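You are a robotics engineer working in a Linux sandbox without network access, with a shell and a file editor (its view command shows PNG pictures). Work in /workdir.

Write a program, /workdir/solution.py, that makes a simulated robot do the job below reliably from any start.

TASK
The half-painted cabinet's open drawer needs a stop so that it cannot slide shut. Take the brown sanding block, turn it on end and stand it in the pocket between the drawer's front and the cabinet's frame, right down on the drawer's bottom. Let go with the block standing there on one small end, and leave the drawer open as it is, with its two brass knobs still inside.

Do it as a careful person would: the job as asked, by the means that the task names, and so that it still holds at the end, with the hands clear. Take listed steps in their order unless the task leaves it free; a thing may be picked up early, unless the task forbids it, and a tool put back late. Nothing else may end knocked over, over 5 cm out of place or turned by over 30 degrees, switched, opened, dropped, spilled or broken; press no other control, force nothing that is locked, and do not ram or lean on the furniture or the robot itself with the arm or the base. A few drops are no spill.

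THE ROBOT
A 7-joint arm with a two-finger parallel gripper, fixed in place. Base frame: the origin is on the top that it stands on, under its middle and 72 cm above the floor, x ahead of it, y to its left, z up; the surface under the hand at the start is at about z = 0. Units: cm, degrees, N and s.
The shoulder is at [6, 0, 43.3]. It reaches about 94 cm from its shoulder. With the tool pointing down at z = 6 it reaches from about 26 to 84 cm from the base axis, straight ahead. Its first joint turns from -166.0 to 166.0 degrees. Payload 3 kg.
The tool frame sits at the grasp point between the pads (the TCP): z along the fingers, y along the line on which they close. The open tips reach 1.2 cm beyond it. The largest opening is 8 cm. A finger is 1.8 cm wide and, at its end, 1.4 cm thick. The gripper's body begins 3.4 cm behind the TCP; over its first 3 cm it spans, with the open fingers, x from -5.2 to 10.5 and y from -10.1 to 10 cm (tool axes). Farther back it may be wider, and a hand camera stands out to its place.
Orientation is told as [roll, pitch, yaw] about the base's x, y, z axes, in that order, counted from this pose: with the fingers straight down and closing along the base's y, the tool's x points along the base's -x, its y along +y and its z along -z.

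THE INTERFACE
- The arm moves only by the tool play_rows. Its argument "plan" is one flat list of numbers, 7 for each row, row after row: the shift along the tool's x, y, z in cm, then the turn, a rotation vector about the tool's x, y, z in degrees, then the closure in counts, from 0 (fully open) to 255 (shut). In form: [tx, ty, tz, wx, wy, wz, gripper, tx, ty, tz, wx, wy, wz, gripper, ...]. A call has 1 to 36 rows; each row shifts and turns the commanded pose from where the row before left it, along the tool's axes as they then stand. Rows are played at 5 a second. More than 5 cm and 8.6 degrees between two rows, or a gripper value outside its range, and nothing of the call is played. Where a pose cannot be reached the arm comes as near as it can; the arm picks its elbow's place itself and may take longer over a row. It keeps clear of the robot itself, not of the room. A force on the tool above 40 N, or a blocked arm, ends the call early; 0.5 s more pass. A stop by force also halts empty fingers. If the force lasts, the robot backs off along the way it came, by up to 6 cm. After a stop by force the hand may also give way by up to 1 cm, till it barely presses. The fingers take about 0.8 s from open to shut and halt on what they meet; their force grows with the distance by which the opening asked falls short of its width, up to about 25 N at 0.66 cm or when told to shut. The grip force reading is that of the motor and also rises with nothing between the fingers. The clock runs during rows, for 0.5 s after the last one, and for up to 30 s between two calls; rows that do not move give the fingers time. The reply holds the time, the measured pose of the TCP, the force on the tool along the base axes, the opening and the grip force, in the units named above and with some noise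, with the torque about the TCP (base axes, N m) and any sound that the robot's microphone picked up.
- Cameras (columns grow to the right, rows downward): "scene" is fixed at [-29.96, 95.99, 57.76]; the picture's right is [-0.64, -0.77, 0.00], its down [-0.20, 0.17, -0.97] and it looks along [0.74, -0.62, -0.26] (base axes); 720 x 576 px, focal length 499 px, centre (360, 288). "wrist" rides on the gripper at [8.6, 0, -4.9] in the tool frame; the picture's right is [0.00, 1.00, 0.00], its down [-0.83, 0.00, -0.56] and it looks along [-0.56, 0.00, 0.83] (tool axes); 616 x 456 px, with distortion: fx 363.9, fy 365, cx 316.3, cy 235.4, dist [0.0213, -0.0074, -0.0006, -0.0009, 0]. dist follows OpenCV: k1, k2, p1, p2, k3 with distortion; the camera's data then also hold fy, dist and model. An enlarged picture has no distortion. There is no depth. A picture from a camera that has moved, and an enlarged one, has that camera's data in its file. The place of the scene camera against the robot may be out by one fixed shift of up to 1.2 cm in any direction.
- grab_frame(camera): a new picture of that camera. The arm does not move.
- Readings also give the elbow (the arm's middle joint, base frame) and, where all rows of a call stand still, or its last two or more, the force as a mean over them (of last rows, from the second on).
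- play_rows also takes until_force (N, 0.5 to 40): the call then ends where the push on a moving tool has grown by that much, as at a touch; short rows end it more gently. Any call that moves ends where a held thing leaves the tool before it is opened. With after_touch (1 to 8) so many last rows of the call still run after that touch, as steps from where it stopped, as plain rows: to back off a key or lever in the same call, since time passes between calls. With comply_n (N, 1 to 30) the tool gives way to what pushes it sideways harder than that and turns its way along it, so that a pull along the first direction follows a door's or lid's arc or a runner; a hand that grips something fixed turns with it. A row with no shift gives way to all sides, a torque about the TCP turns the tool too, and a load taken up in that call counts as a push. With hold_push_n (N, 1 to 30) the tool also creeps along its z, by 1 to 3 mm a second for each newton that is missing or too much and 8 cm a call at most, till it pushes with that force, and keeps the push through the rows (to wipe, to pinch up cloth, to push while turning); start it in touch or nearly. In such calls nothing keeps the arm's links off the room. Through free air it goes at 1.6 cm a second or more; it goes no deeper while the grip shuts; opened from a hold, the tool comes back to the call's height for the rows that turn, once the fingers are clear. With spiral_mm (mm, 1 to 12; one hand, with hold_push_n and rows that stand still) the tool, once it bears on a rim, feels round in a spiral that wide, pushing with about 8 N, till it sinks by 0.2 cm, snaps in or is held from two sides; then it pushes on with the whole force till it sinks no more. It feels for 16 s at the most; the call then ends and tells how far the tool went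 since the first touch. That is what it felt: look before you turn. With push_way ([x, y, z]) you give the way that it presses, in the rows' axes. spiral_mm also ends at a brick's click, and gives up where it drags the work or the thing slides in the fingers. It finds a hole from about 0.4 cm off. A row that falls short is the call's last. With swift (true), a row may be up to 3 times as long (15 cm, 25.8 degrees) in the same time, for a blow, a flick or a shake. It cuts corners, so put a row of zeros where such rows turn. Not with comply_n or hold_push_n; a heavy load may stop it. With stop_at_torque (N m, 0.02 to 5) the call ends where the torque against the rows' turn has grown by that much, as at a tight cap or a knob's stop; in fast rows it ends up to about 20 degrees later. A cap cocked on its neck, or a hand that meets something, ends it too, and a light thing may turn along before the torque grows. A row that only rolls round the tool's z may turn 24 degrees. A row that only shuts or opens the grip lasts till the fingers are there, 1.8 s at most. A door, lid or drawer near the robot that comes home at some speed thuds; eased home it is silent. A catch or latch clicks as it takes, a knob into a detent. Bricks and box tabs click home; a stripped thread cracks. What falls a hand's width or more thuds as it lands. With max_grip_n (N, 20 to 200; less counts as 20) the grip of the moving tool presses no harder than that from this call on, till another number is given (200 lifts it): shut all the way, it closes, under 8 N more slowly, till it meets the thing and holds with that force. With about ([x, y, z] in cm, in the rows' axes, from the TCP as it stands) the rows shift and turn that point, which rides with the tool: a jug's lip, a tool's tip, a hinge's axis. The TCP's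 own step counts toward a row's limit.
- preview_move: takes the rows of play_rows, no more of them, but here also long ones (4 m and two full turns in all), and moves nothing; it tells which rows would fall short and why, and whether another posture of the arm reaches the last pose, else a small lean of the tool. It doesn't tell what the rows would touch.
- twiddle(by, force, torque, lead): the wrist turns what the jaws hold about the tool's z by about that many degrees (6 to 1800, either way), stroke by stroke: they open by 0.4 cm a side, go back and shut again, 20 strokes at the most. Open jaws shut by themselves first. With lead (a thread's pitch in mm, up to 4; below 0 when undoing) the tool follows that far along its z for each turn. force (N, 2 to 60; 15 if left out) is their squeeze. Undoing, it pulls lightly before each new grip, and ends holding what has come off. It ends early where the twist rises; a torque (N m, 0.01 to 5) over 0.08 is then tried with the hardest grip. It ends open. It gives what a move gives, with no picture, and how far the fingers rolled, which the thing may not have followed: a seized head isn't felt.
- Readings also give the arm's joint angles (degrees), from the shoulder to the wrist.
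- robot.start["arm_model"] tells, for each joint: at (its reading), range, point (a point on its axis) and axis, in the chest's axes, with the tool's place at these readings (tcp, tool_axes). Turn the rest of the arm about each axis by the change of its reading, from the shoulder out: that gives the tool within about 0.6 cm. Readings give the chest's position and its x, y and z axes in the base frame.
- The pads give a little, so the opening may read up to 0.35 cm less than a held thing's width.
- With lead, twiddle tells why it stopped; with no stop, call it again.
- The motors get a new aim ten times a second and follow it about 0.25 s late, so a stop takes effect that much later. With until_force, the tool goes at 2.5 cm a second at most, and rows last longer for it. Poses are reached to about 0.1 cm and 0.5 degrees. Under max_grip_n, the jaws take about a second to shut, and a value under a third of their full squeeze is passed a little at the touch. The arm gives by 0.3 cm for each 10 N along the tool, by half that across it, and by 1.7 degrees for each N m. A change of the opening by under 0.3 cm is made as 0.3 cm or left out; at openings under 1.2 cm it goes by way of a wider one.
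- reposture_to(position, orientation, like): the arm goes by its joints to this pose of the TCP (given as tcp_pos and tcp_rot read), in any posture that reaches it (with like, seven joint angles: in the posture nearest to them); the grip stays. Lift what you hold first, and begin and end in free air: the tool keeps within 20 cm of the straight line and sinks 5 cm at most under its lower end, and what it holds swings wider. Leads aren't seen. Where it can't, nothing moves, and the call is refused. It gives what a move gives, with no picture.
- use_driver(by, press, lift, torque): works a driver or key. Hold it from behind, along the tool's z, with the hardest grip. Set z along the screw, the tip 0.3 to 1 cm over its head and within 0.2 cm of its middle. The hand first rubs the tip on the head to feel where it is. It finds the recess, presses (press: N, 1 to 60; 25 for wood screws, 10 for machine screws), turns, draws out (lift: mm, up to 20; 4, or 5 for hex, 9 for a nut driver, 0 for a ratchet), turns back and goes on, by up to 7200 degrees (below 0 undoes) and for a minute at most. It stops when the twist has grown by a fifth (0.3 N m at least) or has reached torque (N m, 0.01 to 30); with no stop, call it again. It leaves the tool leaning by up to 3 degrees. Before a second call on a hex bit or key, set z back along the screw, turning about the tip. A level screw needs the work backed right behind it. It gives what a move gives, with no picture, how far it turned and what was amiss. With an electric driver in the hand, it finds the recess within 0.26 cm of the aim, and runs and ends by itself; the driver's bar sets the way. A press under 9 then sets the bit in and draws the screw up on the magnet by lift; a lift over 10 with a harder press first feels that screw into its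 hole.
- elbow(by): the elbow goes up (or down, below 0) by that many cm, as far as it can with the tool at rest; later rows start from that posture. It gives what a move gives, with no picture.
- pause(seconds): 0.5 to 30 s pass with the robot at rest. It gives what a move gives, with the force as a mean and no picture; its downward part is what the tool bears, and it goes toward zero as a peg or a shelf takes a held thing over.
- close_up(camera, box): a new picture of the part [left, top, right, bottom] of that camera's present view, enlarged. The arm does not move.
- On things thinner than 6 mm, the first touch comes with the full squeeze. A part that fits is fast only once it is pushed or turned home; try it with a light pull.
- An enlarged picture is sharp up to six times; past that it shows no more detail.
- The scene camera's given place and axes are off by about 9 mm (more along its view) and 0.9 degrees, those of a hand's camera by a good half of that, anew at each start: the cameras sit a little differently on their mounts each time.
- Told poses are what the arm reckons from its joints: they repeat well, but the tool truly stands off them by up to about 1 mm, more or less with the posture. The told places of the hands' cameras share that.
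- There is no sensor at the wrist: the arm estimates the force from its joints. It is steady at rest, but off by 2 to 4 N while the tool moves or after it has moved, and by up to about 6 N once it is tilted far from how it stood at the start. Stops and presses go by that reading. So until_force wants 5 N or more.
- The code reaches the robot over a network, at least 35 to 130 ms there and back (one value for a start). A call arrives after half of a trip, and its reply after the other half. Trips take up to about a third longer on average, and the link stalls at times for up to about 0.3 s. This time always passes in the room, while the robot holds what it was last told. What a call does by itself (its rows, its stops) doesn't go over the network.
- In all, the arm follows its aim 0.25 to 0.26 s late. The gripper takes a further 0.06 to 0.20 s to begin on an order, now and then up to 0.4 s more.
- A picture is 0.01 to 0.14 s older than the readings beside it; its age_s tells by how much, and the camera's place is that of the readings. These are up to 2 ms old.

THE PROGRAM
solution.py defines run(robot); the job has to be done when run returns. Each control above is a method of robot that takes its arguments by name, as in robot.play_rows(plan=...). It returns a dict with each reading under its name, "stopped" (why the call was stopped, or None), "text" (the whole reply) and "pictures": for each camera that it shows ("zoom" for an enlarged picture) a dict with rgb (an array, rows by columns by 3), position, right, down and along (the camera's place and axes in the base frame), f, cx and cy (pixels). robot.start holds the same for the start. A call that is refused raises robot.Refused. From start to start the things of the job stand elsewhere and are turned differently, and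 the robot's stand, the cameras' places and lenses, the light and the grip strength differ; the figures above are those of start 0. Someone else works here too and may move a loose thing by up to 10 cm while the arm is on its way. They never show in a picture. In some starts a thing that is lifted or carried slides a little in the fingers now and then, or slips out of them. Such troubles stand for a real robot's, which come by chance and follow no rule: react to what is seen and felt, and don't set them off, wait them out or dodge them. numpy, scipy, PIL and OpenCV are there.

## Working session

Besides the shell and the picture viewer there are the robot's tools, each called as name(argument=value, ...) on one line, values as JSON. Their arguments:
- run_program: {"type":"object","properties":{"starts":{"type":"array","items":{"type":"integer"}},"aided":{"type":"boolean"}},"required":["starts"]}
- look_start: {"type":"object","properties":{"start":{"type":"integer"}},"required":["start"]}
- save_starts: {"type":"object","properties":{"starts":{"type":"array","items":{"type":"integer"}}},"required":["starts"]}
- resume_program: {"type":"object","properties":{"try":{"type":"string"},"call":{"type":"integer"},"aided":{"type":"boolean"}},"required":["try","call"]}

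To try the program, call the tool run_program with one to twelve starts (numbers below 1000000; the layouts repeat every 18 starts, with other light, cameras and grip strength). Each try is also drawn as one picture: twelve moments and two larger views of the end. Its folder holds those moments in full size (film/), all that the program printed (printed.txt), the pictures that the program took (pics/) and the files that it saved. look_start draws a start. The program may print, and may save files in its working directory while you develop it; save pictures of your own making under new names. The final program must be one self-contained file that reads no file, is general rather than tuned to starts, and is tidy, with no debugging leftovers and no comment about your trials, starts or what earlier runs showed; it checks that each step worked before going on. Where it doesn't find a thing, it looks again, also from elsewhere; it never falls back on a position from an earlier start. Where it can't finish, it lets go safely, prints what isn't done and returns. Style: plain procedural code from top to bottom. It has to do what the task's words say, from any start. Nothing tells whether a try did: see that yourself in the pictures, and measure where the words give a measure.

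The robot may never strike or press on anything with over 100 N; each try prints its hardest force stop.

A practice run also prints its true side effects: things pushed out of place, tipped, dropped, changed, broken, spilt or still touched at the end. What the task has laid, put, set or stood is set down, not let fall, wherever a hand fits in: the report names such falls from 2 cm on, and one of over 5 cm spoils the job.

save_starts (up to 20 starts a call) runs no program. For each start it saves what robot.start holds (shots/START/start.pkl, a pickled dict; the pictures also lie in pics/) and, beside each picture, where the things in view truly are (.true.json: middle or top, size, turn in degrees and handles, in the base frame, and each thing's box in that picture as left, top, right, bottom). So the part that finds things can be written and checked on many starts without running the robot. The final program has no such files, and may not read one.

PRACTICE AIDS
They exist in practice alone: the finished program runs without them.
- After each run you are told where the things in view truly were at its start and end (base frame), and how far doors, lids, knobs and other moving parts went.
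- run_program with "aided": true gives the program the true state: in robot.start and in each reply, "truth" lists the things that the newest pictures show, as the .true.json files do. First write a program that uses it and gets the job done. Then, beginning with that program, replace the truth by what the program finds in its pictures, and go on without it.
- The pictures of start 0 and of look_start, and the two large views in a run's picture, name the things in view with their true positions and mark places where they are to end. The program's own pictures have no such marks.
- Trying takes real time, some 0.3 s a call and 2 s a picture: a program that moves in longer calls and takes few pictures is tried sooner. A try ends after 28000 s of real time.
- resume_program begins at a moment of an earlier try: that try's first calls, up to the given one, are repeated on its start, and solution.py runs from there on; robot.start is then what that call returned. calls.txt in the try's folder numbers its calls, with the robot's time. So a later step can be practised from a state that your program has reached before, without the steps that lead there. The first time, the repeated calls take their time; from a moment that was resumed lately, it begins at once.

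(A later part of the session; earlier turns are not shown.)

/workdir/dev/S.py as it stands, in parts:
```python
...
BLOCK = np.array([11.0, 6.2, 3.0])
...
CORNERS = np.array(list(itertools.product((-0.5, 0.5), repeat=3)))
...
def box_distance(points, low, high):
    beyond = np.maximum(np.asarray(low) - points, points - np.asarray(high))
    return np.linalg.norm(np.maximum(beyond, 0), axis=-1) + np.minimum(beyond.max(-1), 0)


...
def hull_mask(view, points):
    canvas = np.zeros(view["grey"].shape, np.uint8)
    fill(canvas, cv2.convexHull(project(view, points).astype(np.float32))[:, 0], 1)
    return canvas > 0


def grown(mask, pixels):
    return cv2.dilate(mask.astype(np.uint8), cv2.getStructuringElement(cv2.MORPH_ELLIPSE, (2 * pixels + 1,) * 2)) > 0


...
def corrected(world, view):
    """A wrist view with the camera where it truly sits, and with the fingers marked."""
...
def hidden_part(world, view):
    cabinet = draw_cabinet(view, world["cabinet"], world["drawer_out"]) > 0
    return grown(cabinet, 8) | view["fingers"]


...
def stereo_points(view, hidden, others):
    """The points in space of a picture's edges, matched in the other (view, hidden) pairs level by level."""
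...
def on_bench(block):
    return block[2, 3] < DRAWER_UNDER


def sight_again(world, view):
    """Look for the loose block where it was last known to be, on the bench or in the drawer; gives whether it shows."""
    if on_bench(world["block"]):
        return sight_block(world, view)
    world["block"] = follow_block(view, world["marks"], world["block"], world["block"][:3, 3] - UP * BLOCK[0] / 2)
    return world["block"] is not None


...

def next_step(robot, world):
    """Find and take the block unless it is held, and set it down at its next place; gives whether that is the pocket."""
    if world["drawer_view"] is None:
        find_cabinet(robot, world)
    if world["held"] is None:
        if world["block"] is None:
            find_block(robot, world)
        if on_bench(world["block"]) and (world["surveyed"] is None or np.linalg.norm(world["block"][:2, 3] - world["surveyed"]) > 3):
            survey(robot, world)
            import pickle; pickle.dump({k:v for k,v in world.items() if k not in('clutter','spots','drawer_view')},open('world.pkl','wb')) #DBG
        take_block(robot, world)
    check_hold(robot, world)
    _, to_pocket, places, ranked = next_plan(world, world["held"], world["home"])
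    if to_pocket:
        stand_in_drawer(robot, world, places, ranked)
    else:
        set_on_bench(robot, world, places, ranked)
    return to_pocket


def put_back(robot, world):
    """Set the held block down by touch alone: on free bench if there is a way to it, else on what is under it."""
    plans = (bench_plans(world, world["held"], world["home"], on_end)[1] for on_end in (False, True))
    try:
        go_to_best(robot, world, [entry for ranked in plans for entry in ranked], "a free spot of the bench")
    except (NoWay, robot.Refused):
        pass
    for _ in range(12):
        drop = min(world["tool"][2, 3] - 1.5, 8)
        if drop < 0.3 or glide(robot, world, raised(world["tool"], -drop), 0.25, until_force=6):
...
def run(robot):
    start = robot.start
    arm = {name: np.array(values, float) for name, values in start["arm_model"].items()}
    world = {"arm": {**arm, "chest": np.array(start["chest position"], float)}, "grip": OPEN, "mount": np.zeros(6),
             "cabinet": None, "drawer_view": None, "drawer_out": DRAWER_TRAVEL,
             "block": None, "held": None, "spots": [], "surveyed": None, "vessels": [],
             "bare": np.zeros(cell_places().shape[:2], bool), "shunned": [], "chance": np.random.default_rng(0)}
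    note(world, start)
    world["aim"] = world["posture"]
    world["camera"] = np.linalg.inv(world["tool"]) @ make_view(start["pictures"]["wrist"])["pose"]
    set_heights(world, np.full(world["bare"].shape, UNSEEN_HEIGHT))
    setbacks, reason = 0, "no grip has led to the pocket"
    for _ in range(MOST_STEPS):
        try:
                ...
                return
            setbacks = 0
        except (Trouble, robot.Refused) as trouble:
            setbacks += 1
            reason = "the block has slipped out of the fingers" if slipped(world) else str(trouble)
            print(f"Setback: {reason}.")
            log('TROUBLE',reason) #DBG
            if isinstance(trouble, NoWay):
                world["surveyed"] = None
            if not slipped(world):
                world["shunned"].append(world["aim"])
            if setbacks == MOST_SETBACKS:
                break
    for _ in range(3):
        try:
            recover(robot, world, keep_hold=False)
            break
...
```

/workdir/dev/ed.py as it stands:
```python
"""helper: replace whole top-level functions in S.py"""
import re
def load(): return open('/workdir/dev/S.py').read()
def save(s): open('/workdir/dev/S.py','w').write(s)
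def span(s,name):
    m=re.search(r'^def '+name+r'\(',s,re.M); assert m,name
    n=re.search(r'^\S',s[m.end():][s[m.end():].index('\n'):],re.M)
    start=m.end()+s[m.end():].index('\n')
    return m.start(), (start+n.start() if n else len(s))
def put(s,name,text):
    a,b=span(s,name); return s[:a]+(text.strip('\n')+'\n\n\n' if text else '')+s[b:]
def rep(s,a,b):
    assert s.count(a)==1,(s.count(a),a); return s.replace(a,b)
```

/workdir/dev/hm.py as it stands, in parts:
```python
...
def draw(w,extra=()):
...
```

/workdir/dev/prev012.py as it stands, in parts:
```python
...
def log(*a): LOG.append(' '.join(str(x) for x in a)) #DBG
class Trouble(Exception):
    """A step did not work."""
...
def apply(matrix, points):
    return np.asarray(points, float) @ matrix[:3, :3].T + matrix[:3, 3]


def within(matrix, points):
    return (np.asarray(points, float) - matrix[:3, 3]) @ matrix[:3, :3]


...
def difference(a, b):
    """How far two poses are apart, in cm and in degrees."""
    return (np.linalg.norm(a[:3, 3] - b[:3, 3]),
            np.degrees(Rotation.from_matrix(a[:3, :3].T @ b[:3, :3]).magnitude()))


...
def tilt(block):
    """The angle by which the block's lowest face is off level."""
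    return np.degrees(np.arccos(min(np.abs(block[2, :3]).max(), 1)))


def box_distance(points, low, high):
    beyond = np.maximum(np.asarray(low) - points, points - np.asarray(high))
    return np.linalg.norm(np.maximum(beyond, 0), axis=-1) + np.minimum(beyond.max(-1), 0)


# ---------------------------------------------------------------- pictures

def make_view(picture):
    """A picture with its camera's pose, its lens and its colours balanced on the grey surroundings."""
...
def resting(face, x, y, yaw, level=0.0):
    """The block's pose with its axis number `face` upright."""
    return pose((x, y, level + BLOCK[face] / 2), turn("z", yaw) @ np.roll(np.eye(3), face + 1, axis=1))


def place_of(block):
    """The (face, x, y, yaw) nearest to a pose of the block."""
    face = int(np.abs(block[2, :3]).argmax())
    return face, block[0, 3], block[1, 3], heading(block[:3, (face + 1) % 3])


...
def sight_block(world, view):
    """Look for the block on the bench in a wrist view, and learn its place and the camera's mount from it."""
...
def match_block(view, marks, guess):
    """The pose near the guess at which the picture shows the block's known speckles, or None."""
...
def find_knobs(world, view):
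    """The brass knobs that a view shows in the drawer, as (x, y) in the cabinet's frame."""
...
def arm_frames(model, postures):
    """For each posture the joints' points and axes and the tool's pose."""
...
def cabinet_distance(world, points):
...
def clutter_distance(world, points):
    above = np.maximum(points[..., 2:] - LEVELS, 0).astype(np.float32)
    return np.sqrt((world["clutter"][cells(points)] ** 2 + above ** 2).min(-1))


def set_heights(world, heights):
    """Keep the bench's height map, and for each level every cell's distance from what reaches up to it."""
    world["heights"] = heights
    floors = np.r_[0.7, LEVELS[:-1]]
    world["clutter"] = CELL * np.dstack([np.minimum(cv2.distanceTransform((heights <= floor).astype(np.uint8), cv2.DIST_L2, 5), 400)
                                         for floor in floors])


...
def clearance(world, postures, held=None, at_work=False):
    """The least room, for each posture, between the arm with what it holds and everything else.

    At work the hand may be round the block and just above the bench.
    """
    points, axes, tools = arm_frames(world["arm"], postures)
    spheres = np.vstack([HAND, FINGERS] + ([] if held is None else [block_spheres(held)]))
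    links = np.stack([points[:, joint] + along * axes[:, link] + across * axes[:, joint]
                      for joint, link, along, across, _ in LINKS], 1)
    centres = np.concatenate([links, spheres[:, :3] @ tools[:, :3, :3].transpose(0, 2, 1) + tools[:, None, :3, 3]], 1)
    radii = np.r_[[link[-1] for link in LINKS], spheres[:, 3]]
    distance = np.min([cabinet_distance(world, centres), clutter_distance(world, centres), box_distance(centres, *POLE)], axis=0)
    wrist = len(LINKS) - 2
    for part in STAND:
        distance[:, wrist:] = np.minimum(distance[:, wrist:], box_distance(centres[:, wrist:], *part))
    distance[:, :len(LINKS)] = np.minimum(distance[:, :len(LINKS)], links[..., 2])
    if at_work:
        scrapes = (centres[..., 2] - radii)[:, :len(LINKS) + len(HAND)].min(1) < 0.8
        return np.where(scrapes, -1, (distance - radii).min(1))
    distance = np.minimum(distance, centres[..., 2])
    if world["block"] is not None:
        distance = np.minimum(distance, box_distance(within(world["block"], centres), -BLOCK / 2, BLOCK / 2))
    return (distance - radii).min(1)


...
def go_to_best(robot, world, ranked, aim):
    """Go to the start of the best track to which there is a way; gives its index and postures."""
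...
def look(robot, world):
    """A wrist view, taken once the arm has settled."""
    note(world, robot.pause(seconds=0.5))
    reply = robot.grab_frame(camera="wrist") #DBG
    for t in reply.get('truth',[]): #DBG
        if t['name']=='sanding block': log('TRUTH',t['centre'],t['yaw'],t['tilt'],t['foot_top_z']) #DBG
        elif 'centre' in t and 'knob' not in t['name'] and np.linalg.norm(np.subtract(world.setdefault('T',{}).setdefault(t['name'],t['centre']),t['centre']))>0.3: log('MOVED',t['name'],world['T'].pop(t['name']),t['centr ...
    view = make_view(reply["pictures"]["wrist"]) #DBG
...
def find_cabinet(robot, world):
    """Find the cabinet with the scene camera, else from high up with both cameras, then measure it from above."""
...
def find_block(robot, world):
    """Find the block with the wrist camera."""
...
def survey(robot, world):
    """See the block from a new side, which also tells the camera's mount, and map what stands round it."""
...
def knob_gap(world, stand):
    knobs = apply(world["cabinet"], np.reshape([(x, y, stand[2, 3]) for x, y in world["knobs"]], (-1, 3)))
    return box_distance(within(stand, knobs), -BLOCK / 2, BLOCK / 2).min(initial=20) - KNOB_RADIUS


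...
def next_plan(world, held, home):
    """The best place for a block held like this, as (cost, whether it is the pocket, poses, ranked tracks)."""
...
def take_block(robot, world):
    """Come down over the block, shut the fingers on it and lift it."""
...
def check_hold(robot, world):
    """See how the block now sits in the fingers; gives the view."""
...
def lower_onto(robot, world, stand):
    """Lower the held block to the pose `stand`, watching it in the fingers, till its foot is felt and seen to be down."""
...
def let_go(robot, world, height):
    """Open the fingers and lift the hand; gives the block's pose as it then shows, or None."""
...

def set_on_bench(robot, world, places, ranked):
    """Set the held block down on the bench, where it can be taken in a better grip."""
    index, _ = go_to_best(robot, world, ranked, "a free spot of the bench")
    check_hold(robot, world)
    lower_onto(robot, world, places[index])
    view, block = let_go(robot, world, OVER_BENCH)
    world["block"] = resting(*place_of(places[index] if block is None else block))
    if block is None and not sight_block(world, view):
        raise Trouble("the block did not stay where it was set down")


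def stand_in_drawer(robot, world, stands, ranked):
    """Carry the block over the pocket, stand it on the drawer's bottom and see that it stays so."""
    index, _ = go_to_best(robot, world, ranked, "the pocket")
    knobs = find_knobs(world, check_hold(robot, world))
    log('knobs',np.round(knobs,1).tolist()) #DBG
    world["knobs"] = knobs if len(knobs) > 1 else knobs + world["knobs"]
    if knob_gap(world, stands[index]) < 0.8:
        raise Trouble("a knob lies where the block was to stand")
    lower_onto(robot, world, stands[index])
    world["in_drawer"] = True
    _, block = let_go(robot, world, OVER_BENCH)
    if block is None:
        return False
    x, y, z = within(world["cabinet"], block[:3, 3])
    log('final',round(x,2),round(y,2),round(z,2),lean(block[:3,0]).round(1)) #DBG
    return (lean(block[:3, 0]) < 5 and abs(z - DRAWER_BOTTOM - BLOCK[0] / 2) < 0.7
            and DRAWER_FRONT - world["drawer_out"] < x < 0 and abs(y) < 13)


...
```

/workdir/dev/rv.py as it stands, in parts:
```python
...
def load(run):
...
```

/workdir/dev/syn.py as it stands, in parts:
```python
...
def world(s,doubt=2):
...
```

View /workdir/runs/013_start4/film.png

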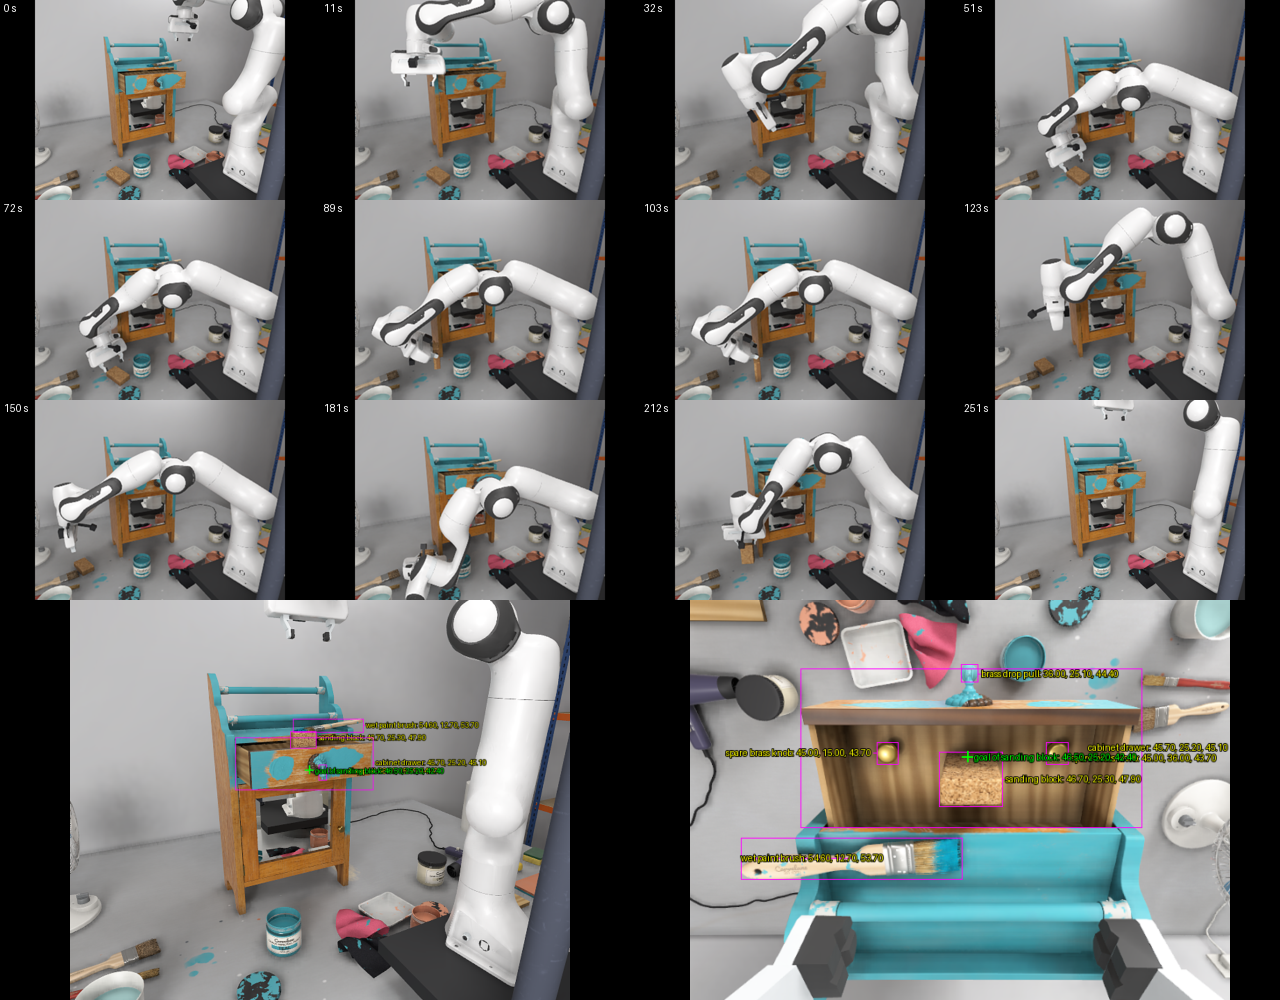

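```bash
cd /workdir/dev; grep -n "room \[0\.\|room \[1\." -B4 -A2 ../runs/013_start4/log.txt ../runs/012_start7/log.txt| cut -c20-200; sed -n 335,400p ../runs/013_start4/log.txt | cut -c1-150
```

```text
log.txt-50-travel [ 78.  10.  -6. 117. -12.  77. -10.] dev 1.0 elbow [[0.1 0.1]] room [6.2]
log.txt-51-   @ 33.9 [32.04, 48.91, 22.78] [1.0, 34.0, 52.4] [-0.2, 1.7, 0.4] 7.99 0.0 None []
log.txt-52-travel [ 75.  37. -17.  95.  14.  84.  -1.] dev 1.0 elbow [[0.2 0.1]] room [5.3]
log.txt-53-   @ 35.6 [38.69, 50.28, 9.38] [0.4, 40.0, 24.2] [-1.2, 2.3, -0.8] 7.99 0.0 None []
log.txt:54:travel [ 71.  65. -28.  73.  41.  90.   8.] dev 1.2 elbow [[0.2 0.1]] room [0.4]
log.txt-55-grip (0, 40, 180, 2.7)
log.txt-56-   @ 36.6 [38.68, 50.27, 9.39] [0.4, 39.9, 24.2] [-1.2, 1.8, -0.4] 7.99 0.1 None []

log.txt-97-go the block 20 5 [-0.5  7. ] 3
log.txt-98-   @ 66.3 [34.93, 51.06, 11.09] [2.5, 41.3, 25.2] [0.0, 2.1, -0.6] 7.96 0.1 None []
log.txt-99-travel [ 73.  60. -26.  80.  41.  88.   9.] dev 1.0 elbow [[0.4 0.2]] room [2.6]
log.txt-100-   @ 67.2 [38.84, 50.19, 9.45] [0.3, 34.9, 23.9] [-0.8, 1.5, -0.2] 7.96 0.0 None []
log.txt:101:travel [ 73.  61. -29.  80.  40.  82.   8.] dev 1.4 elbow [[0.4 0.1]] room [0.6]
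log.txt-102-grip (1.5, 35, 180, 2.7)
log.txt-103-   @ 68.2 [38.79, 50.2, 9.45] [0.2, 34.9, 23.8] [-1.0, 1.5, -0.6] 7.96 0.0 None []

log.txt-239-go the block 8 10 [-0.5  5.6] 3
log.txt-240-   @ 150.3 [44.24, 66.37, 19.8] [-0.1, 1.7, 83.6] [1.4, -0.6, 1.4] 7.99 0.1 None []
log.txt-241-travel [ 66.  58.  -9.  63.   8.  61. -27.] dev 0.5 elbow [[0.2 0.1]] room [3.6]
log.txt-242-   @ 152.4 [47.97, 62.56, 9.36] [0.2, 0.1, 18.9] [-0.5, 0.6, 1.3] 7.99 0.1 None []
log.txt:243:travel [ 68.  67. -17.  65.  21.  51.  28.] dev 1.1 elbow [[0.3 0.1]] room [1.9]
log.txt-244-grip (1, 0, 0, 2.0)
log.txt-245-   @ 153.4 [47.97, 62.57, 9.39] [0.2, 0.1, 19.1] [-0.6, 0.7, 1.2] 7.99 0.0 None []

log.txt-452-go the block 1 14 [1. 7.] 2
log.txt-453-   @ 331.8 [84.62, 16.49, 26.93] [-19.0, 5.9, 115.7] [-0.4, 0.8, 0.7] 8.0 0.1 None []
log.txt-454-travel [  21.   48.  -12.   77.   12.   36. -111.] dev 2.4 elbow [[0.6 0.2]] room [5.6]
log.txt-455-   @ 334.4 [84.43, 7.51, 9.41] [0.2, -17.9, 18.6] [-0.7, -0.8, 1.4] 8.0 0.1 None []
log.txt:456:travel [ 20.  68. -20.  70.  41.  31. -37.] dev 4.6 elbow [[0.9 0.4]] room [0.3]
log.txt-457-grip (2, 18, 0, 2.4)
log.txt-458-   @ 335.6 [84.42, 7.54, 9.42] [0.1, -17.8, 18.8] [-0.6, -0.6, 1.5] 8.0 0.1 None []
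TRUTH [45.2, 51.8, 5.5] -168.0 90 [0.0, 11.0]
match 487 [ 0.13 -0.08  0.    0.33 -0.03  0.01] 0.2
marks {(2, -1): 916}
glide [45.27 51.73 16.04] [  0.1 -11.8 -20.8] {}
   @ 212.3 [45.23, 51.74, 15.96] [-0.1, -11.8, -20.7] [1.7, 0.1, -0.7] 6.08 44.1 None []
   @ 213.4 [45.26, 51.75, 15.95] [-0.1, -11.8, -20.8] [1.8, 0.4, -0.6] 6.08 43.8 None []
TRUTH [45.0, 51.8, 9.6] -13.0 89 [4.1, 15.2]
match 531 [ 3.19  0.01 -0.2   0.81  1.36  0.01] 0.12
match 571 [ 0.    0.    0.   -0.    0.02 -0.  ] 0.12
hold [1.5  0.01 6.05] block [45.04 51.83  9.72] tilt 1.4
go the pocket 108 10 [2.5 7. ] 6
   @ 215.1 [43.16, 55.63, 21.36] [0.8, -10.3, -17.5] [1.9, 0.0, -1.0] 6.08 43.4 None []
travel [ 80.  38. -24. 102.   8.  39.  72.] dev 1.5 elbow [[0.4 0.2]] room [2.8]
   @ 217.1 [43.55, 62.39, 41.53] [21.6, -15.7, -14.8] [1.9, -1.3, 0.2] 6.08 43.8 None []
travel [ 79.  23. -21. 101.  -2.  33.  74.] dev 1.3 elbow [[0.2 0.1]] room [5.2]
   @ 218.8 [45.17, 57.89, 66.09] [18.5, -34.9, 19.4] [0.9, -1.1, -1.3] 6.07 43.2 None []
travel [ 69.   5. -13.  93.  -5.  43.  33.] dev 1.4 elbow [[0.1 0.1]] room [11.6]
   @ 221.2 [43.47, 33.21, 74.01] [-9.6, -37.8, 6.4] [2.2, -0.1, -0.2] 6.07 43.2 None []
travel [ 46. -20.   6. 104. -32.  76.  51.] dev 0.1 elbow [[0. 0.]] room [8.2]
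   @ 222.6 [46.82, 25.28, 65.59] [0.1, -13.1, -0.1] [1.2, -0.4, -0.2] 6.07 43.4 None []
travel [ 35. -20.  -1. 110.  -8.  79.  36.] dev 1.1 elbow [[0.2 0.1]] room [3.3]
   @ 223.7 [46.83, 25.3, 65.59] [0.1, -13.2, -0.1] [1.3, -0.1, -0.1] 6.07 43.1 None []
TRUTH [46.2, 25.3, 59.0] -1.0 85 [53.4, 64.6]
match 502 [ 0.31  0.01 -0.49 -0.59  4.54  0.05] 0.11
match 533 [ 0.   -0.   -0.    0.    0.01  0.  ] 0.1
hold [2.05 0.03 6.23] block [46.25 25.34 59.05] tilt 4.5
knobs [[-6.9, -10.3], [-7.0, 10.5]]
glide [46.85 25.2  65.62] [  0.  -17.7  -0.6] {}
   @ 225.1 [46.84, 25.14, 65.62] [0.2, -17.7, -0.5] [1.2, -0.7, -0.7] 6.07 42.7 None []
   @ 226.1 [46.85, 25.17, 65.6] [0.2, -17.6, -0.5] [1.8, -0.7, -0.4] 6.07 42.8 None []
TRUTH [46.8, 25.2, 58.9] -79.0 90 [53.4, 64.5]
match 545 [-0.02 -0.01  0.03  0.02 -0.07  0.  ] 0.11
hold [2.02 0.02 6.23] block [46.81 25.21 59.06] tilt 0.2
glide [46.83 25.21 59.6 ] [  0.  -17.6  -0.5] {'until_force': 9}
   @ 229.6 [46.89, 25.14, 59.62] [-0.3, -17.8, -0.4] [1.4, -0.6, -0.1] 6.07 43.3 None []
   @ 230.7 [46.87, 25.17, 59.66] [-0.3, -17.8, -0.4] [0.5, -0.9, -0.2] 6.07 43.1 None []
TRUTH [46.8, 25.2, 53.0] 125.0 90 [47.5, 58.5]
match 511 [ 0.03  0.01  0.02 -0.04  0.02  0.09] 0.11
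hold [2.01 0.03 6.26] block [46.87 25.17 53.09] tilt 0.2
glide [46.81 25.21 55.67] [ -0.1 -17.7  -0.6] {'until_force': 9}
   @ 233.1 [46.86, 25.23, 55.65] [0.0, -17.4, -0.5] [0.4, -1.4, -0.6] 6.07 42.6 None []
   @ 234.2 [46.86, 25.23, 55.67] [0.0, -17.4, -0.5] [0.4, -1.4, -0.4] 6.07 43.2 None []
TRUTH [46.7, 25.2, 49.0] 2.0 90 [43.5, 54.5]
match 460 [ 0.01 -0.   -0.04 -0.03  0.06 -0.1 ] 0.13
hold [2.05 0.03 6.25] block [46.77 25.26 49.09] tilt 0.3
glide [46.84 25.2  53.28] [  0.  -17.7  -0.6] {'until_force': 5}
   @ 238.3 [46.8, 25.28, 54.52] [0.0, -17.4, -0.5] [1.3, -0.5, 1.1] 6.07 42.6 stopped in row 15: the force on the tool changed by as much  []
   @ 239.3 [46.8, 25.28, 54.52] [0.0, -17.4, -0.5] [1.2, -0.3, 1.0] 6.07 43.5 None []
TRUTH [46.7, 25.3, 47.9] 0.0 90 [42.4, 53.4]
match 379 [-0.06  0.01 -0.    0.05  0.02 -0.03] 0.13
hold [2.04 0.04 6.2 ] block [46.71 25.32 48.  ] tilt 0.4
   @ 241.1 [46.79, 25.29, 54.52] [-0.3, -17.8, -0.4] [1.7, -1.0, -0.6] 7.96 0.0 None []
glide [46.79 25.29 62.02] [ -0.3 -17.8  -0.4] {}
   @ 242.9 [46.81, 25.18, 62.03] [-0.2, -17.8, -0.4] [0.5, -1.2, -0.7] 7.96 0.0 None []
   @ 243.9 [46.8, 25.18, 62.03] [-0.3, -17.8, -0.4] [1.8, -1.1, -0.2] 7.96 0.0 None []
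TRUTH [46.7, 25.3, 47.9] -180.0 90 [42.4, 53.4]
match 196 [-0.2  -0.03  0.03 -0.08 -0.35  0.03] 0.16
final [-5.49  0.06 48.19] 0.0
glide [46.8  25.18 66.03] [ -0.3 -17.8  -0.4] {}
   @ 245.4 [46.77, 25.17, 65.98] [-0.3, -17.8, -0.4] [1.6, -0.9, -0.8] 7.96 0.0 None []
go a view of the drawer 770 39 [6. 7.] 2
   @ 247.3 [46.06, 25.43, 71.44] [0.2, -3.4, -2.8] [0.8, -0.5, 0.1] 7.96 0.0 None []
travel [ 31. -12.   2.  90.  -2.  99.  36.] dev 0.1 elbow [[0. 0.]] room [11.8]
   @ 249.4 [43.24, 25.24, 76.24] [0.1, 10.3, -0.7] [0.7, 0.3, -0.4] 7.96 0.0 None []
travel [ 31.  -2.   0.  68.   6. 122.  35.] dev 0.1 elbow [[0.1 0.1]] room [15.8]
   @ 250.5 [43.24, 25.22, 76.26] [0.1, 10.2, -0.7] [1.2, 0.9, -0.3] 7.96 0.1 None []
```

```bash
cd /workdir/dev; cat dbg1.py; cat hm.py; cat remap.py; grep -n "^go" ../runs/013_start4/log.txt
```

```text
import pickle, numpy as np, sys, cv2
import S
np.set_printoptions(suppress=True,linewidth=200,precision=1)
w=pickle.load(open(sys.argv[1],'rb')); S.set_heights(w,w['heights'])
b=w['block']; loc=np.linalg.inv(w['cabinet'])@b; print(loc[:2,3],S.heading(loc[:3,0]))
ways=S.grips(b)
for cost,sl,tool,held in ways:
    sph=np.vstack([S.HAND,S.FINGERS])
    c=S.apply(tool,sph[:,:3]); cd=S.cabinet_distance(w,c)-sph[:,3]; cl=S.clutter_distance(w,c)-sph[:,3]
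    print(sl[1:],S.within(w['cabinet'],tool[:3,3]),'cab',cd.min().round(1),cd.argmin(),'clut',cl.min().round(1),cl.argmin(), end=' ')
    r=S.rank_tracks(w,[[S.raised(tool,h) for h in (7.5,3,0)]],[0],-20,2.5,at_work=True)
    print([(round(float(x[3]),1),round(float(x[4]))) for x in r[:2]])
import pickle, numpy as np, sys, cv2, glob
import S
def draw(w,extra=()):
    # in the cabinet frame: up = +X (to the back), left = +Y
    X,Y=np.meshgrid(np.arange(20,-50,-0.25),np.arange(70,-10,-0.25),indexing='ij')
    P=S.apply(w['cabinet'],np.stack([X,Y,0*X],-1))
    h=w['heights'][S.cells(P)]
    img=cv2.applyColorMap(np.clip(h*16,0,255).astype(np.uint8),cv2.COLORMAP_JET)
    def px(p): q=S.within(w['cabinet'],p); return (int((70-q[1])*4),int((20-q[0])*4))
    for b in [w['block'],*extra]:
        cv2.polylines(img,[cv2.convexHull(np.array([px(p) for p in S.apply(b,S.CORNERS*S.BLOCK)]))],True,(255,255,255),1)
    cv2.polylines(img,[np.array([px(p) for p in S.apply(w['cabinet'],[(0,-19,0),(19,-19,0),(19,19,0),(0,19,0)])])],True,(255,255,255),1)
    cv2.circle(img,px(S.apply(w['cabinet'],(-18,11.8,0))),18,(255,0,255),1)
    return img
def sheet(ims,name,n=4):
    ims=list(ims)
    while len(ims)%n: ims.append(ims[0]*0)
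    cv2.imwrite(name,np.vstack([np.hstack(ims[i:i+n]) for i in range(0,len(ims),n)]))
if __name__=='__main__':
    ims=[]
    for k in range(18):
        try: w=pickle.load(open(f'W/{k}.pkl','rb'))
        except: continue
        if len(sys.argv)>1:
            w['heights']=w['heights']*0+S.UNSEEN_HEIGHT; S.map_bench(w,w['views'])
        im=draw(w); cv2.putText(im,str(k),(5,20),0,0.7,(0,0,0),2); ims.append(im)
    sheet(ims,'hm.png')
import pickle, numpy as np, S, cv2, hm, os
S.mount_known=lambda w: True
os.makedirs('V',exist_ok=True); ims=[]
for k in range(18):
    if not os.path.exists(f'W/{k}.pkl'): continue
    w=pickle.load(open(f'W/{k}.pkl','rb'))
    w['heights']=w['heights']*0+S.UNSEEN_HEIGHT; w['vessels']=[]; w['chance']=np.random.default_rng(0); w['bare']=np.zeros(w['heights'].shape,bool); S.map_bench(w,w.pop('views'))
    pickle.dump({a:b for a,b in w.items() if a!='clutter'},open(f'V/{k}.pkl','wb'))
2:go a view of the drawer 704 39 [6. 7.] 2
11:go a view of the bench 615 107 [5.9 7. ] 4
22:go a view of the block 210 33 [6. 7.] 2
48:go the block 5 1 [-0.5  7. ] 3
97:go the block 20 5 [-0.5  7. ] 3
128:go a free spot of the bench 10 13 [2.2 3.7] 4
158:go the block 14 0 [2.4 7. ] 3
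190:go the pocket 111 10 [2.5 7. ] 5
201:go a view of the bench 301 68 [5.7 7. ] 3
211:go a view of the block 109 106 [6.  5.3] 2
239:go the block 8 10 [-0.5  5.6] 3
271:go a free spot of the bench 6 80 [1.3 7. ] 4
302:go a view of the bench 394 66 [6.  6.2] 2
313:go the block 10 1 [2.2 7. ] 2
345:go the pocket 108 10 [2.5 7. ] 6
395:go a view of the drawer 770 39 [6. 7.] 2
```

```bash
cd /workdir/dev; cat > who.py <<'E'
import pickle, numpy as np, sys, cv2, S, hm
np.set_printoptions(suppress=True,linewidth=200,precision=1)
def who(w,q):
    points,axes,tools=S.arm_frames(w['arm'],np.array([q],float))
    sph=np.vstack([S.HAND,S.FINGERS])
    links=np.stack([points[:,j]+a*axes[:,l]+c*axes[:,j] for j,l,a,c,_ in S.LINKS],1)[0]
    c=np.vstack([links,S.apply(tools[0],sph[:,:3])]); r=np.r_[[l[-1] for l in S.LINKS],sph[:,3]]
    cd=S.cabinet_distance(w,c)-r; cl=S.clutter_distance(w,c)-r
    print('cab',cd.min().round(1),cd.argmin(),'clut',cl.min().round(1),cl.argmin(),len(S.LINKS),S.within(w['cabinet'],c[cl.argmin()]),r[cl.argmin()])
if __name__=='__main__':
    w=pickle.load(open('../runs/013_start4/world.pkl','rb')); S.set_heights(w,w['heights'])
    who(w,[71,65,-28,73,41,90,8]); who(w,[68,67,-17,65,21,51,28])
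    w5=pickle.load(open('../runs/013_start5/world.pkl','rb'))
    w7=pickle.load(open('../runs/012_start7/world.pkl','rb'))
    cv2.imwrite('hm.png',cv2.resize(np.hstack([hm.draw(x) for x in (w,w5,w7)]),None,fx=1.5,fy=1.5,interpolation=0))
E
python who.py; ls ../runs/013_start4/pics | head -30
```

```text
cab 0.9 34 clut 3.7 15 14 [-5.  20.  16.5] 2.3
cab 2.6 8 clut 3.3 42 14 [-7.1 42.2  9.2] 1.0
000_scene.json
000_scene.png
000_wrist.json
000_wrist.png
001_scene.json
001_scene.png
004_wrist.json
004_wrist.png
005_scene.json
005_scene.png
006_zoom.json
006_zoom.png
007_zoom.json
007_zoom.png
013_wrist.json
013_wrist.png
017_wrist.json
017_wrist.png
020_wrist.json
020_wrist.png
024_wrist.json
024_wrist.png
030_wrist.json
030_wrist.png
034_wrist.json
034_wrist.png
039_wrist.json
039_wrist.png
051_wrist.json
051_wrist.png
```

View /workdir/dev/hm.png

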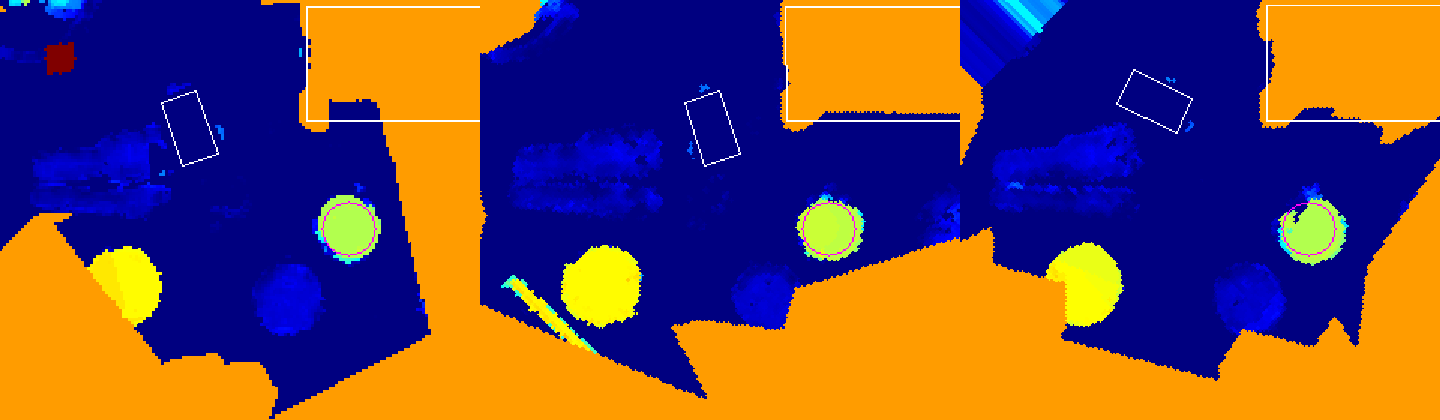

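```bash
cd /workdir/dev; cat > stray.py <<'E'
import pickle, numpy as np, S, os
from S import *
S.mount_known=lambda w: True
np.set_printoptions(suppress=True,linewidth=200,precision=1)
for k in range(18):
    if not os.path.exists(f'W/{k}.pkl'): continue
    world=pickle.load(open(f'W/{k}.pkl','rb'))
    views=[corrected(world,v) for v in world['views']]
    masks = [hidden_part(world, view) for view in views]
    block = apply(world["block"], CORNERS * BLOCK)
    pairs = [(view, mask | grown(hull_mask(view, block), 8)) for view, mask in zip(views, masks)]
    points = np.concatenate([stereo_points(*pairs[index], pairs[:index] + pairs[index + 1:]) for index in range(3)])
    points = points[cKDTree(points).query_ball_point(points, 1.0, return_length=True) > 14]
    d=box_distance(within(world['block'],points),-BLOCK/2,BLOCK/2)
    m=(points[:,2]>0.7)&(points[:,2]<6)
    print(k,np.histogram(d[m],np.arange(0,4.1,0.25))[0])
E
python stray.py
```

```text
0 [ 0  0  0  0  0  0  0  0  0  0  0  0  0  0  3 12]
1 [0 0 0 0 0 2 4 0 2 0 0 0 0 0 0 0]
2 [ 0  0  0  0  0 11 24  7  3  7  6  1  0  0  2  4]
3 [ 0  0  0  0  0 20 36  6  2  0  0  0  0  0  0  0]
4 [ 0  0  0  0  0  0 14 24 32 38 60 56 72 71 80 66]
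5 [ 0  0  0  0  0  5 31 15  2  1  2  0  0  2  5  5]
6 [ 0  0  0  0  0  3 14  1  1  1  0  0  0  0  0  0]
7 [ 0  0  0  0  0  0  0  1  0  1  6  3  2  2 11 10]
8 [0 0 0 0 0 0 0 0 0 0 0 0 0 0 0 0]
10 [0 0 0 0 0 1 2 2 1 0 0 0 0 1 3 0]
11 [0 0 0 0 0 3 5 0 5 6 8 6 5 5 5 1]
12 [ 0  0  0  0  0  0  7  7  4  0  0  2  4  7  9 10]
13 [ 0  0  0  0  0 28 44  0  0  0  0  0  0  0  0  0]
14 [0 0 0 0 0 0 0 0 0 0 0 0 0 0 0 0]
15 [ 0  0  0  0  0  2 18 10  1  0  0  0  0  0  0  0]
17 [0 0 0 0 0 0 1 0 0 0 0 0 0 2 2 3]
```

```bash
cd /workdir/dev; cat > e1.py <<'E'
from ed import *
s=load()
s=rep(s,'''    points = points[cKDTree(points).query_ball_point(points, 1.0, return_length=True) > 14]
''','''    points = points[block_distance(world["block"], points) > 2.3]  # Nearer, its shadow's edges give false matches.
    points = points[cKDTree(points).query_ball_point(points, 1.0, return_length=True) > 14]
''')
s=rep(s,'''    return np.linalg.norm(np.maximum(beyond, 0), axis=-1) + np.minimum(beyond.max(-1), 0)
''','''    return np.linalg.norm(np.maximum(beyond, 0), axis=-1) + np.minimum(beyond.max(-1), 0)


def block_distance(block, points):
    return box_distance(within(block, points), -BLOCK / 2, BLOCK / 2)
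''')
s=rep(s,'box_distance(within(world["block"], centres), -BLOCK / 2, BLOCK / 2)','block_distance(world["block"], centres)')
s=rep(s,'box_distance(within(stand, knobs), -BLOCK / 2, BLOCK / 2)','block_distance(stand, knobs)')
s=put(s,'set_on_bench','''
def set_on_bench(robot, world):
    """Set the held block down on the bench below it, where it can be taken in a better grip."""
    lower_onto(robot, world, world["below"])
    let_go(robot, world)
    view, block = look(robot, world), world["block"]
    seen = match_block(view, world["marks"], block)
    world.update(block=resting(*place_of(block)), surveyed=block[:2, 3])
    if (seen is None or np.greater(difference(seen, block), (1, 5)).any()) and not sight_block(world, view):
        raise Trouble("the block does not show where it was set down")
''')
s=put(s,'stand_in_drawer','''
def stand_in_drawer(robot, world, view):
    """From over the pocket, stand the block on the drawer's bottom and see that it stays so."""
    stand, knobs = world["below"], find_knobs(world, view)
    log('knobs',np.round(knobs,1).tolist()) #DBG
    world["knobs"] = knobs if len(knobs) > 1 else knobs + world["knobs"]
    if knob_gap(world, stand) < 0.8:
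        raise Trouble("a knob lies where the block was to stand")
    if TEST: TEST(robot,world) #DBG
    lower_onto(robot, world, stand)
    let_go(robot, world)
    if not sight_again(world, look(robot, world)) or np.greater(difference(world["block"], stand), (1.5, 6)).any():
        raise Trouble("the block did not stay standing in the pocket")
    log('final',within(world['cabinet'],world['block'][:3,3]).round(2),tilt(world['block']).round(1)) #DBG
''')
s=put(s,'next_step','''
def next_step(robot, world):
    """Find and take the block unless it is held, and set it down at its next place; gives whether that is the pocket."""
    if world["drawer_view"] is None:
        find_cabinet(robot, world)
    fresh = world["held"] is None
    if fresh:
        if world["block"] is None:
            find_block(robot, world)
        if on_bench(world["block"]) and np.linalg.norm(world["block"][:2, 3] - world["surveyed"]) > 3:
            survey(robot, world)
            import pickle; pickle.dump({k:v for k,v in world.items() if k not in('clutter','spots','drawer_view')},open('world.pkl','wb')) #DBG
        take_block(robot, world)
    check_hold(robot, world)
    if fresh and on_bench(world["below"]) and block_distance(world["held"], (0, 0, 0)) > -0.5:
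        print("The block has slid toward the fingertips: it is set down and taken again.")
        log('TROUBLE slid') #DBG
        set_on_bench(robot, world)
        return False
    _, to_pocket, places, ranked = next_plan(world, world["held"], world["home"])
    index, _ = go_to_best(robot, world, ranked, "the pocket" if to_pocket else "a free spot of the bench")
    world["below"] = places[index]
    view = check_hold(robot, world)
    if to_pocket:
        stand_in_drawer(robot, world, view)
    else:
        set_on_bench(robot, world)
    return to_pocket
''')
s=rep(s,'"surveyed": None','"surveyed": np.inf')
s=rep(s,'world["surveyed"] = None','world["surveyed"] = np.inf')
save(s)
E
python e1.py; python remap.py; cat kin2.py; nproc
```

```text
from kin import *
rng=np.random.default_rng(int(sys.argv[1])); ims=[]; tot=bad=tight=0
for k in range(18):
    if not os.path.exists(f'V/{k}.pkl'): continue
    w=pickle.load(open(f'V/{k}.pkl','rb')); S.set_heights(w,w['heights']); b0=w['block']; extra=[]; n=0
    sole=np.array([(x,y,0) for x in np.linspace(-5.5,5.5,8) for y in np.linspace(-3.1,3.1,5)])
    while n<30:
        a=rng.uniform(0,7); b=S.pose(rng.uniform(5,10)*np.array([np.cos(a),np.sin(a),0]))@b0
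        P=S.apply(b,sole)*(1,1,0)
        if S.clutter_distance(w,P).min()<0.5 or S.cabinet_distance(w,P).min()<1: continue
        n+=1; w['block']=b; ways=S.grips(b)
        r=S.rank_tracks(w,[[S.raised(t,h) for h in (7.5,3,0)] for _,_,t,_ in ways],np.zeros(len(ways)),-0.7,2.5,at_work=True)
        tot+=1
        if not r: bad+=1; extra.append(b)
        elif max(x[3] for x in r)<0.3: tight+=1
    w['block']=b0; ims.append(hm.draw(w,extra))
print(tot,bad,tight); hm.sheet([cv2.resize(i,None,fx=.75,fy=.75,interpolation=cv2.INTER_AREA) for i in ims],'hm.png')
2
```

```bash
cd /workdir/dev; cp S.py ../solution.py; timeout 500 python kin2.py 1
```

```text
480 7 18
```

run_program(starts=[11,12,13,14,15,17], aided=true)

```text
start 11: the program ran to its end; ended at 998 s after 688 calls; force stops 0; side effects: none; picture: runs/014_start11/film.png
truly, at the start (base frame, cm): sanding block middle [36.4, 62.3, 1.5], turned -94.0 degrees; brass drop pull middle [36.0, 30.1, 44.4], turned to 0.0 degrees (shut 0.0, open 150.0); cabinet drawer middle [45.7, 30.2, 45.1], slid to 13.0 (shut 0.0, open 13.0); spare brass knob middle [45.0, 41.0, 43.7], turned -90.0 degrees; spare brass knob middle [45.0, 20.0, 43.7], turned -90.0 degrees; wet paint brush middle [54.6, 17.7, 53.7], turned 91.0 degrees; mirrored cabinet middle [61.5, 30.2, 34.1], turned -90.0 degrees; mirror door middle [52.9, 30.2, 25.1], turned to 0.0 degrees (shut 0.0, open 120.0)
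truly, at the end (base frame, cm): sanding block middle [48.1, 69.6, 3.9], turned 46.0 degrees; cream paint jar lid middle [42.0, -16.0, 8.4], turned -80.0 degrees; hair dryer switch middle [49.5, -37.5, 4.4], slid to -0.0 (shut 0.0, open 2.6); cream paint jar middle [42.0, -16.0, 4.4], turned -80.0 degrees; hair dryer middle [46.8, -33.3, 2.3], turned 92.0 degrees; spare brass knob middle [45.0, 20.0, 43.7], turned -90.0 degrees; wet paint brush middle [54.6, 17.7, 53.7], turned 91.0 degrees
truly, parts that move: brass drop pull turns from 0 (shut) to 150 (open) degrees: 0 at the start, 0 to 0 on the way, 0 at the end; cabinet drawer slides from 0 (shut) to 130 (open) mm: 130 at the start, 130 to 130 on the way, 130 at the end; mirror door turns from 0 (shut) to 120 (open) degrees: 0 at the start, 0 to 0 on the way, 0 at the end; desk fan vanes turns from 0 (shut) to 180 (open) degrees: 0 at the start, 0 to 0 on the way, 0 at the end; hair dryer switch slides from 0 (shut) to 26 (open) mm: -0 at the start, -0 to -0 on the way, -0 at the end
The block has slid toward the fingertips: it is set down and taken again.
Setback: the block has shifted in the fingers, which leaves the hand no room.
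Setback: the block has slipped out of the fingers.
Setback: the block is no longer in sight.
Setback: the block is nowhere to be seen on the bench.
Setback: the block is no longer in sight.
Setback: the block is nowhere to be seen on the bench.
Setback: the block is no longer in sight.
Setback: the block is nowhere to be seen on the bench.
Setback: the block is nowhere to be seen on the bench.
Setback: the block is nowhere to be seen on the bench.
Setback: the block is no longer in sight.
Setback: the block is nowhere to be seen on the bench.
Not done: the block has not been stood in the drawer's pocket; the block is nowhere to be seen on the bench.

start 12: the program ran to its end; ended at 179 s after 123 calls; force stops 0; side effects: none; picture: runs/014_start12/film.png
truly, at the start (base frame, cm): sanding block middle [73.5, 15.0, 1.5], turned -103.0 degrees; drawer top [54.3, -11.5, 42.4], turned -135.0 degrees; wet paint brush middle [51.1, -26.1, 53.7], turned 46.0 degrees; spare brass knob middle [46.0, -17.7, 43.7], turned -135.0 degrees; cabinet drawer middle [53.7, -10.9, 45.1], slid to 13.0 (shut 0.0, open 13.0); brass drop pull middle [46.7, -4.1, 44.4], turned to 0.0 degrees (shut 0.0, open 150.0); spare brass knob middle [60.8, -2.8, 43.7], turned -135.0 degrees; mirrored cabinet middle [64.9, -22.1, 34.1], turned -135.0 degrees
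truly, at the end (base frame, cm): sanding block middle [54.6, -12.0, 47.9], turned -45.0 degrees; drawer top [54.3, -11.5, 42.4], turned -135.0 degrees; wet paint brush middle [51.1, -26.1, 53.7], turned 46.0 degrees; cabinet drawer middle [53.7, -10.9, 45.1], slid to 13.0 (shut 0.0, open 13.0); brass drop pull middle [46.7, -4.1, 44.4], turned to -0.0 degrees (shut 0.0, open 150.0); spare brass knob middle [46.0, -17.7, 43.7], turned -135.0 degrees; spare brass knob middle [60.8, -2.8, 43.7], turned -135.0 degrees
truly, parts that move: cabinet drawer slides from 0 (shut) to 130 (open) mm: 130 at the start, 130 to 130 on the way, 130 at the end; brass drop pull turns from 0 (shut) to 150 (open) degrees: 0 at the start, 0 to 0 on the way, -0 at the end; mirror door turns from 0 (shut) to 120 (open) degrees: 0 at the start, 0 to 0 on the way, 0 at the end; desk fan speed dial turns from 0 (shut) to 120 (open) degrees: 0 at the start, 0 to 0 on the way, 0 at the end; desk fan vanes turns from 0 (shut) to 180 (open) degrees: 0 at the start, 0 to 0 on the way, 0 at the end
Setback: the block has slipped out of the fingers.
Setback: the block has slipped out of the fingers.
Done: the block stands in the pocket, and the drawer is open with both knobs in it.

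start 13: the program ran to its end; ended at 189 s after 113 calls; force stops 0; side effects: none; picture: runs/014_start13/film.png
truly, at the start (base frame, cm): sanding block middle [42.5, -9.4, 1.5], turned 64.0 degrees
truly, at the end (base frame, cm): sanding block middle [46.5, -39.8, 47.9], turned -180.0 degrees; spare brass knob middle [45.0, -29.0, 43.7], turned -90.0 degrees; wet paint brush middle [54.6, -52.3, 53.7], turned 91.0 degrees; cabinet drawer middle [45.7, -39.8, 45.1], slid to 13.0 (shut 0.0, open 13.0); brass drop pull middle [36.0, -39.9, 44.4], turned to -0.0 degrees (shut 0.0, open 150.0); spare brass knob middle [45.0, -50.0, 43.7], turned -90.0 degrees
truly, parts that move: cabinet drawer slides from 0 (shut) to 130 (open) mm: 130 at the start, 130 to 130 on the way, 130 at the end; brass drop pull turns from 0 (shut) to 150 (open) degrees: 0 at the start, 0 to 0 on the way, -0 at the end; mirror door turns from 0 (shut) to 120 (open) degrees: 0 at the start, 0 to 0 on the way, 0 at the end; desk fan vanes turns from 0 (shut) to 180 (open) degrees: 0 at the start, 0 to 0 on the way, 0 at the end; desk fan speed dial turns from 0 (shut) to 120 (open) degrees: 0 at the start, 0 to 0 on the way, 0 at the end
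Setback: the block is not where it was.
The block stands in the pocket, but the drawer is out by 13.0 cm (12.9 cm before) and shows 1 of its two knobs.

start 14: the program ran to its end; ended at 177 s after 115 calls; force stops 0; side effects: none; picture: runs/014_start14/film.png
truly, at the start (base frame, cm): sanding block middle [42.4, 59.8, 1.5], turned 44.0 degrees; brass drop pull middle [36.0, 30.1, 44.4], turned to 0.0 degrees (shut 0.0, open 150.0); cabinet drawer middle [45.7, 30.2, 45.1], slid to 13.0 (shut 0.0, open 13.0)
truly, at the end (base frame, cm): sanding block middle [46.8, 30.3, 47.9], turned 0.0 degrees; drawer top [46.5, 30.2, 42.4], turned -90.0 degrees; wet paint brush middle [54.6, 17.7, 53.7], turned 91.0 degrees; cabinet drawer middle [45.7, 30.2, 45.1], slid to 13.0 (shut 0.0, open 13.0); brass drop pull middle [36.0, 30.1, 44.4], turned to 0.0 degrees (shut 0.0, open 150.0); spare brass knob middle [45.0, 20.0, 43.7], turned -90.0 degrees; spare brass knob middle [45.0, 41.0, 43.7], turned -90.0 degrees
truly, parts that move: brass drop pull turns from 0 (shut) to 150 (open) degrees: 0 at the start, 0 to 0 on the way, 0 at the end; cabinet drawer slides from 0 (shut) to 130 (open) mm: 130 at the start, 130 to 130 on the way, 130 at the end; mirror door turns from 0 (shut) to 120 (open) degrees: 0 at the start, 0 to 0 on the way, 0 at the end; desk fan speed dial turns from 0 (shut) to 120 (open) degrees: 0 at the start, 0 to 0 on the way, 0 at the end; desk fan vanes turns from 0 (shut) to 180 (open) degrees: 0 at the start, 0 to 0 on the way, 0 at the end
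Done: the block stands in the pocket, and the drawer is open with both knobs in it.

start 15: the program ran to its end; ended at 179 s after 116 calls; force stops 0; side effects: none; picture: runs/014_start15/film.png
truly, at the start (base frame, cm): sanding block middle [39.0, 61.3, 1.5], turned -89.0 degrees; brass drop pull middle [36.0, 30.1, 44.4], turned to 0.0 degrees (shut 0.0, open 150.0); cabinet drawer middle [45.7, 30.2, 45.1], slid to 13.0 (shut 0.0, open 13.0); spare brass knob middle [45.0, 20.0, 43.7], turned -90.0 degrees
truly, at the end (base frame, cm): sanding block middle [46.4, 30.4, 47.9], turned -180.0 degrees; wet paint brush middle [54.6, 17.7, 53.7], turned 91.0 degrees; cabinet drawer middle [45.7, 30.2, 45.1], slid to 13.0 (shut 0.0, open 13.0); brass drop pull middle [36.0, 30.1, 44.4], turned to 0.0 degrees (shut 0.0, open 150.0); spare brass knob middle [45.0, 20.0, 43.7], turned -90.0 degrees; spare brass knob middle [45.0, 41.0, 43.7], turned -90.0 degrees
truly, parts that move: brass drop pull turns from 0 (shut) to 150 (open) degrees: 0 at the start, 0 to 0 on the way, 0 at the end; cabinet drawer slides from 0 (shut) to 130 (open) mm: 130 at the start, 130 to 130 on the way, 130 at the end; mirror door turns from 0 (shut) to 120 (open) degrees: 0 at the start, 0 to 0 on the way, 0 at the end; desk fan speed dial turns from 0 (shut) to 120 (open) degrees: 0 at the start, 0 to 0 on the way, 0 at the end; desk fan vanes turns from 0 (shut) to 180 (open) degrees: 0 at the start, 0 to 0 on the way, 0 at the end
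Done: the block stands in the pocket, and the drawer is open with both knobs in it.

start 17: the program ran to its end; ended at 137 s after 90 calls; force stops 0; side effects: none; picture: runs/014_start17/film.png
truly, at the start (base frame, cm): sanding block middle [37.0, 57.1, 1.5], turned -152.0 degrees; drawer top [46.5, 25.2, 42.4], turned -90.0 degrees; wet paint brush middle [54.6, 12.7, 53.7], turned 91.0 degrees; brass drop pull middle [36.0, 25.1, 44.4], turned to 0.0 degrees (shut 0.0, open 150.0); cabinet drawer middle [45.7, 25.2, 45.1], slid to 13.0 (shut 0.0, open 13.0); spare brass knob middle [45.0, 15.0, 43.7], turned -90.0 degrees; spare brass knob middle [45.0, 36.0, 43.7], turned -90.0 degrees
truly, at the end (base frame, cm): sanding block middle [46.3, 25.1, 47.9], turned -180.0 degrees; wet paint brush middle [54.6, 12.7, 53.7], turned 91.0 degrees; cabinet drawer middle [45.7, 25.2, 45.1], slid to 13.0 (shut 0.0, open 13.0); brass drop pull middle [36.0, 25.1, 44.4], turned to -0.0 degrees (shut 0.0, open 150.0); spare brass knob middle [45.0, 15.0, 43.7], turned -90.0 degrees; spare brass knob middle [45.0, 36.0, 43.7], turned -90.0 degrees
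truly, parts that move: brass drop pull turns from 0 (shut) to 150 (open) degrees: 0 at the start, 0 to 0 on the way, -0 at the end; cabinet drawer slides from 0 (shut) to 130 (open) mm: 130 at the start, 130 to 130 on the way, 130 at the end; mirror door turns from 0 (shut) to 120 (open) degrees: 0 at the start, 0 to 0 on the way, 0 at the end; water mister trigger turns from 0 (shut) to 20 (open) degrees: -0 at the start, -0 to -0 on the way, -0 at the end
Done: the block stands in the pocket, and the drawer is open with both knobs in it.
```

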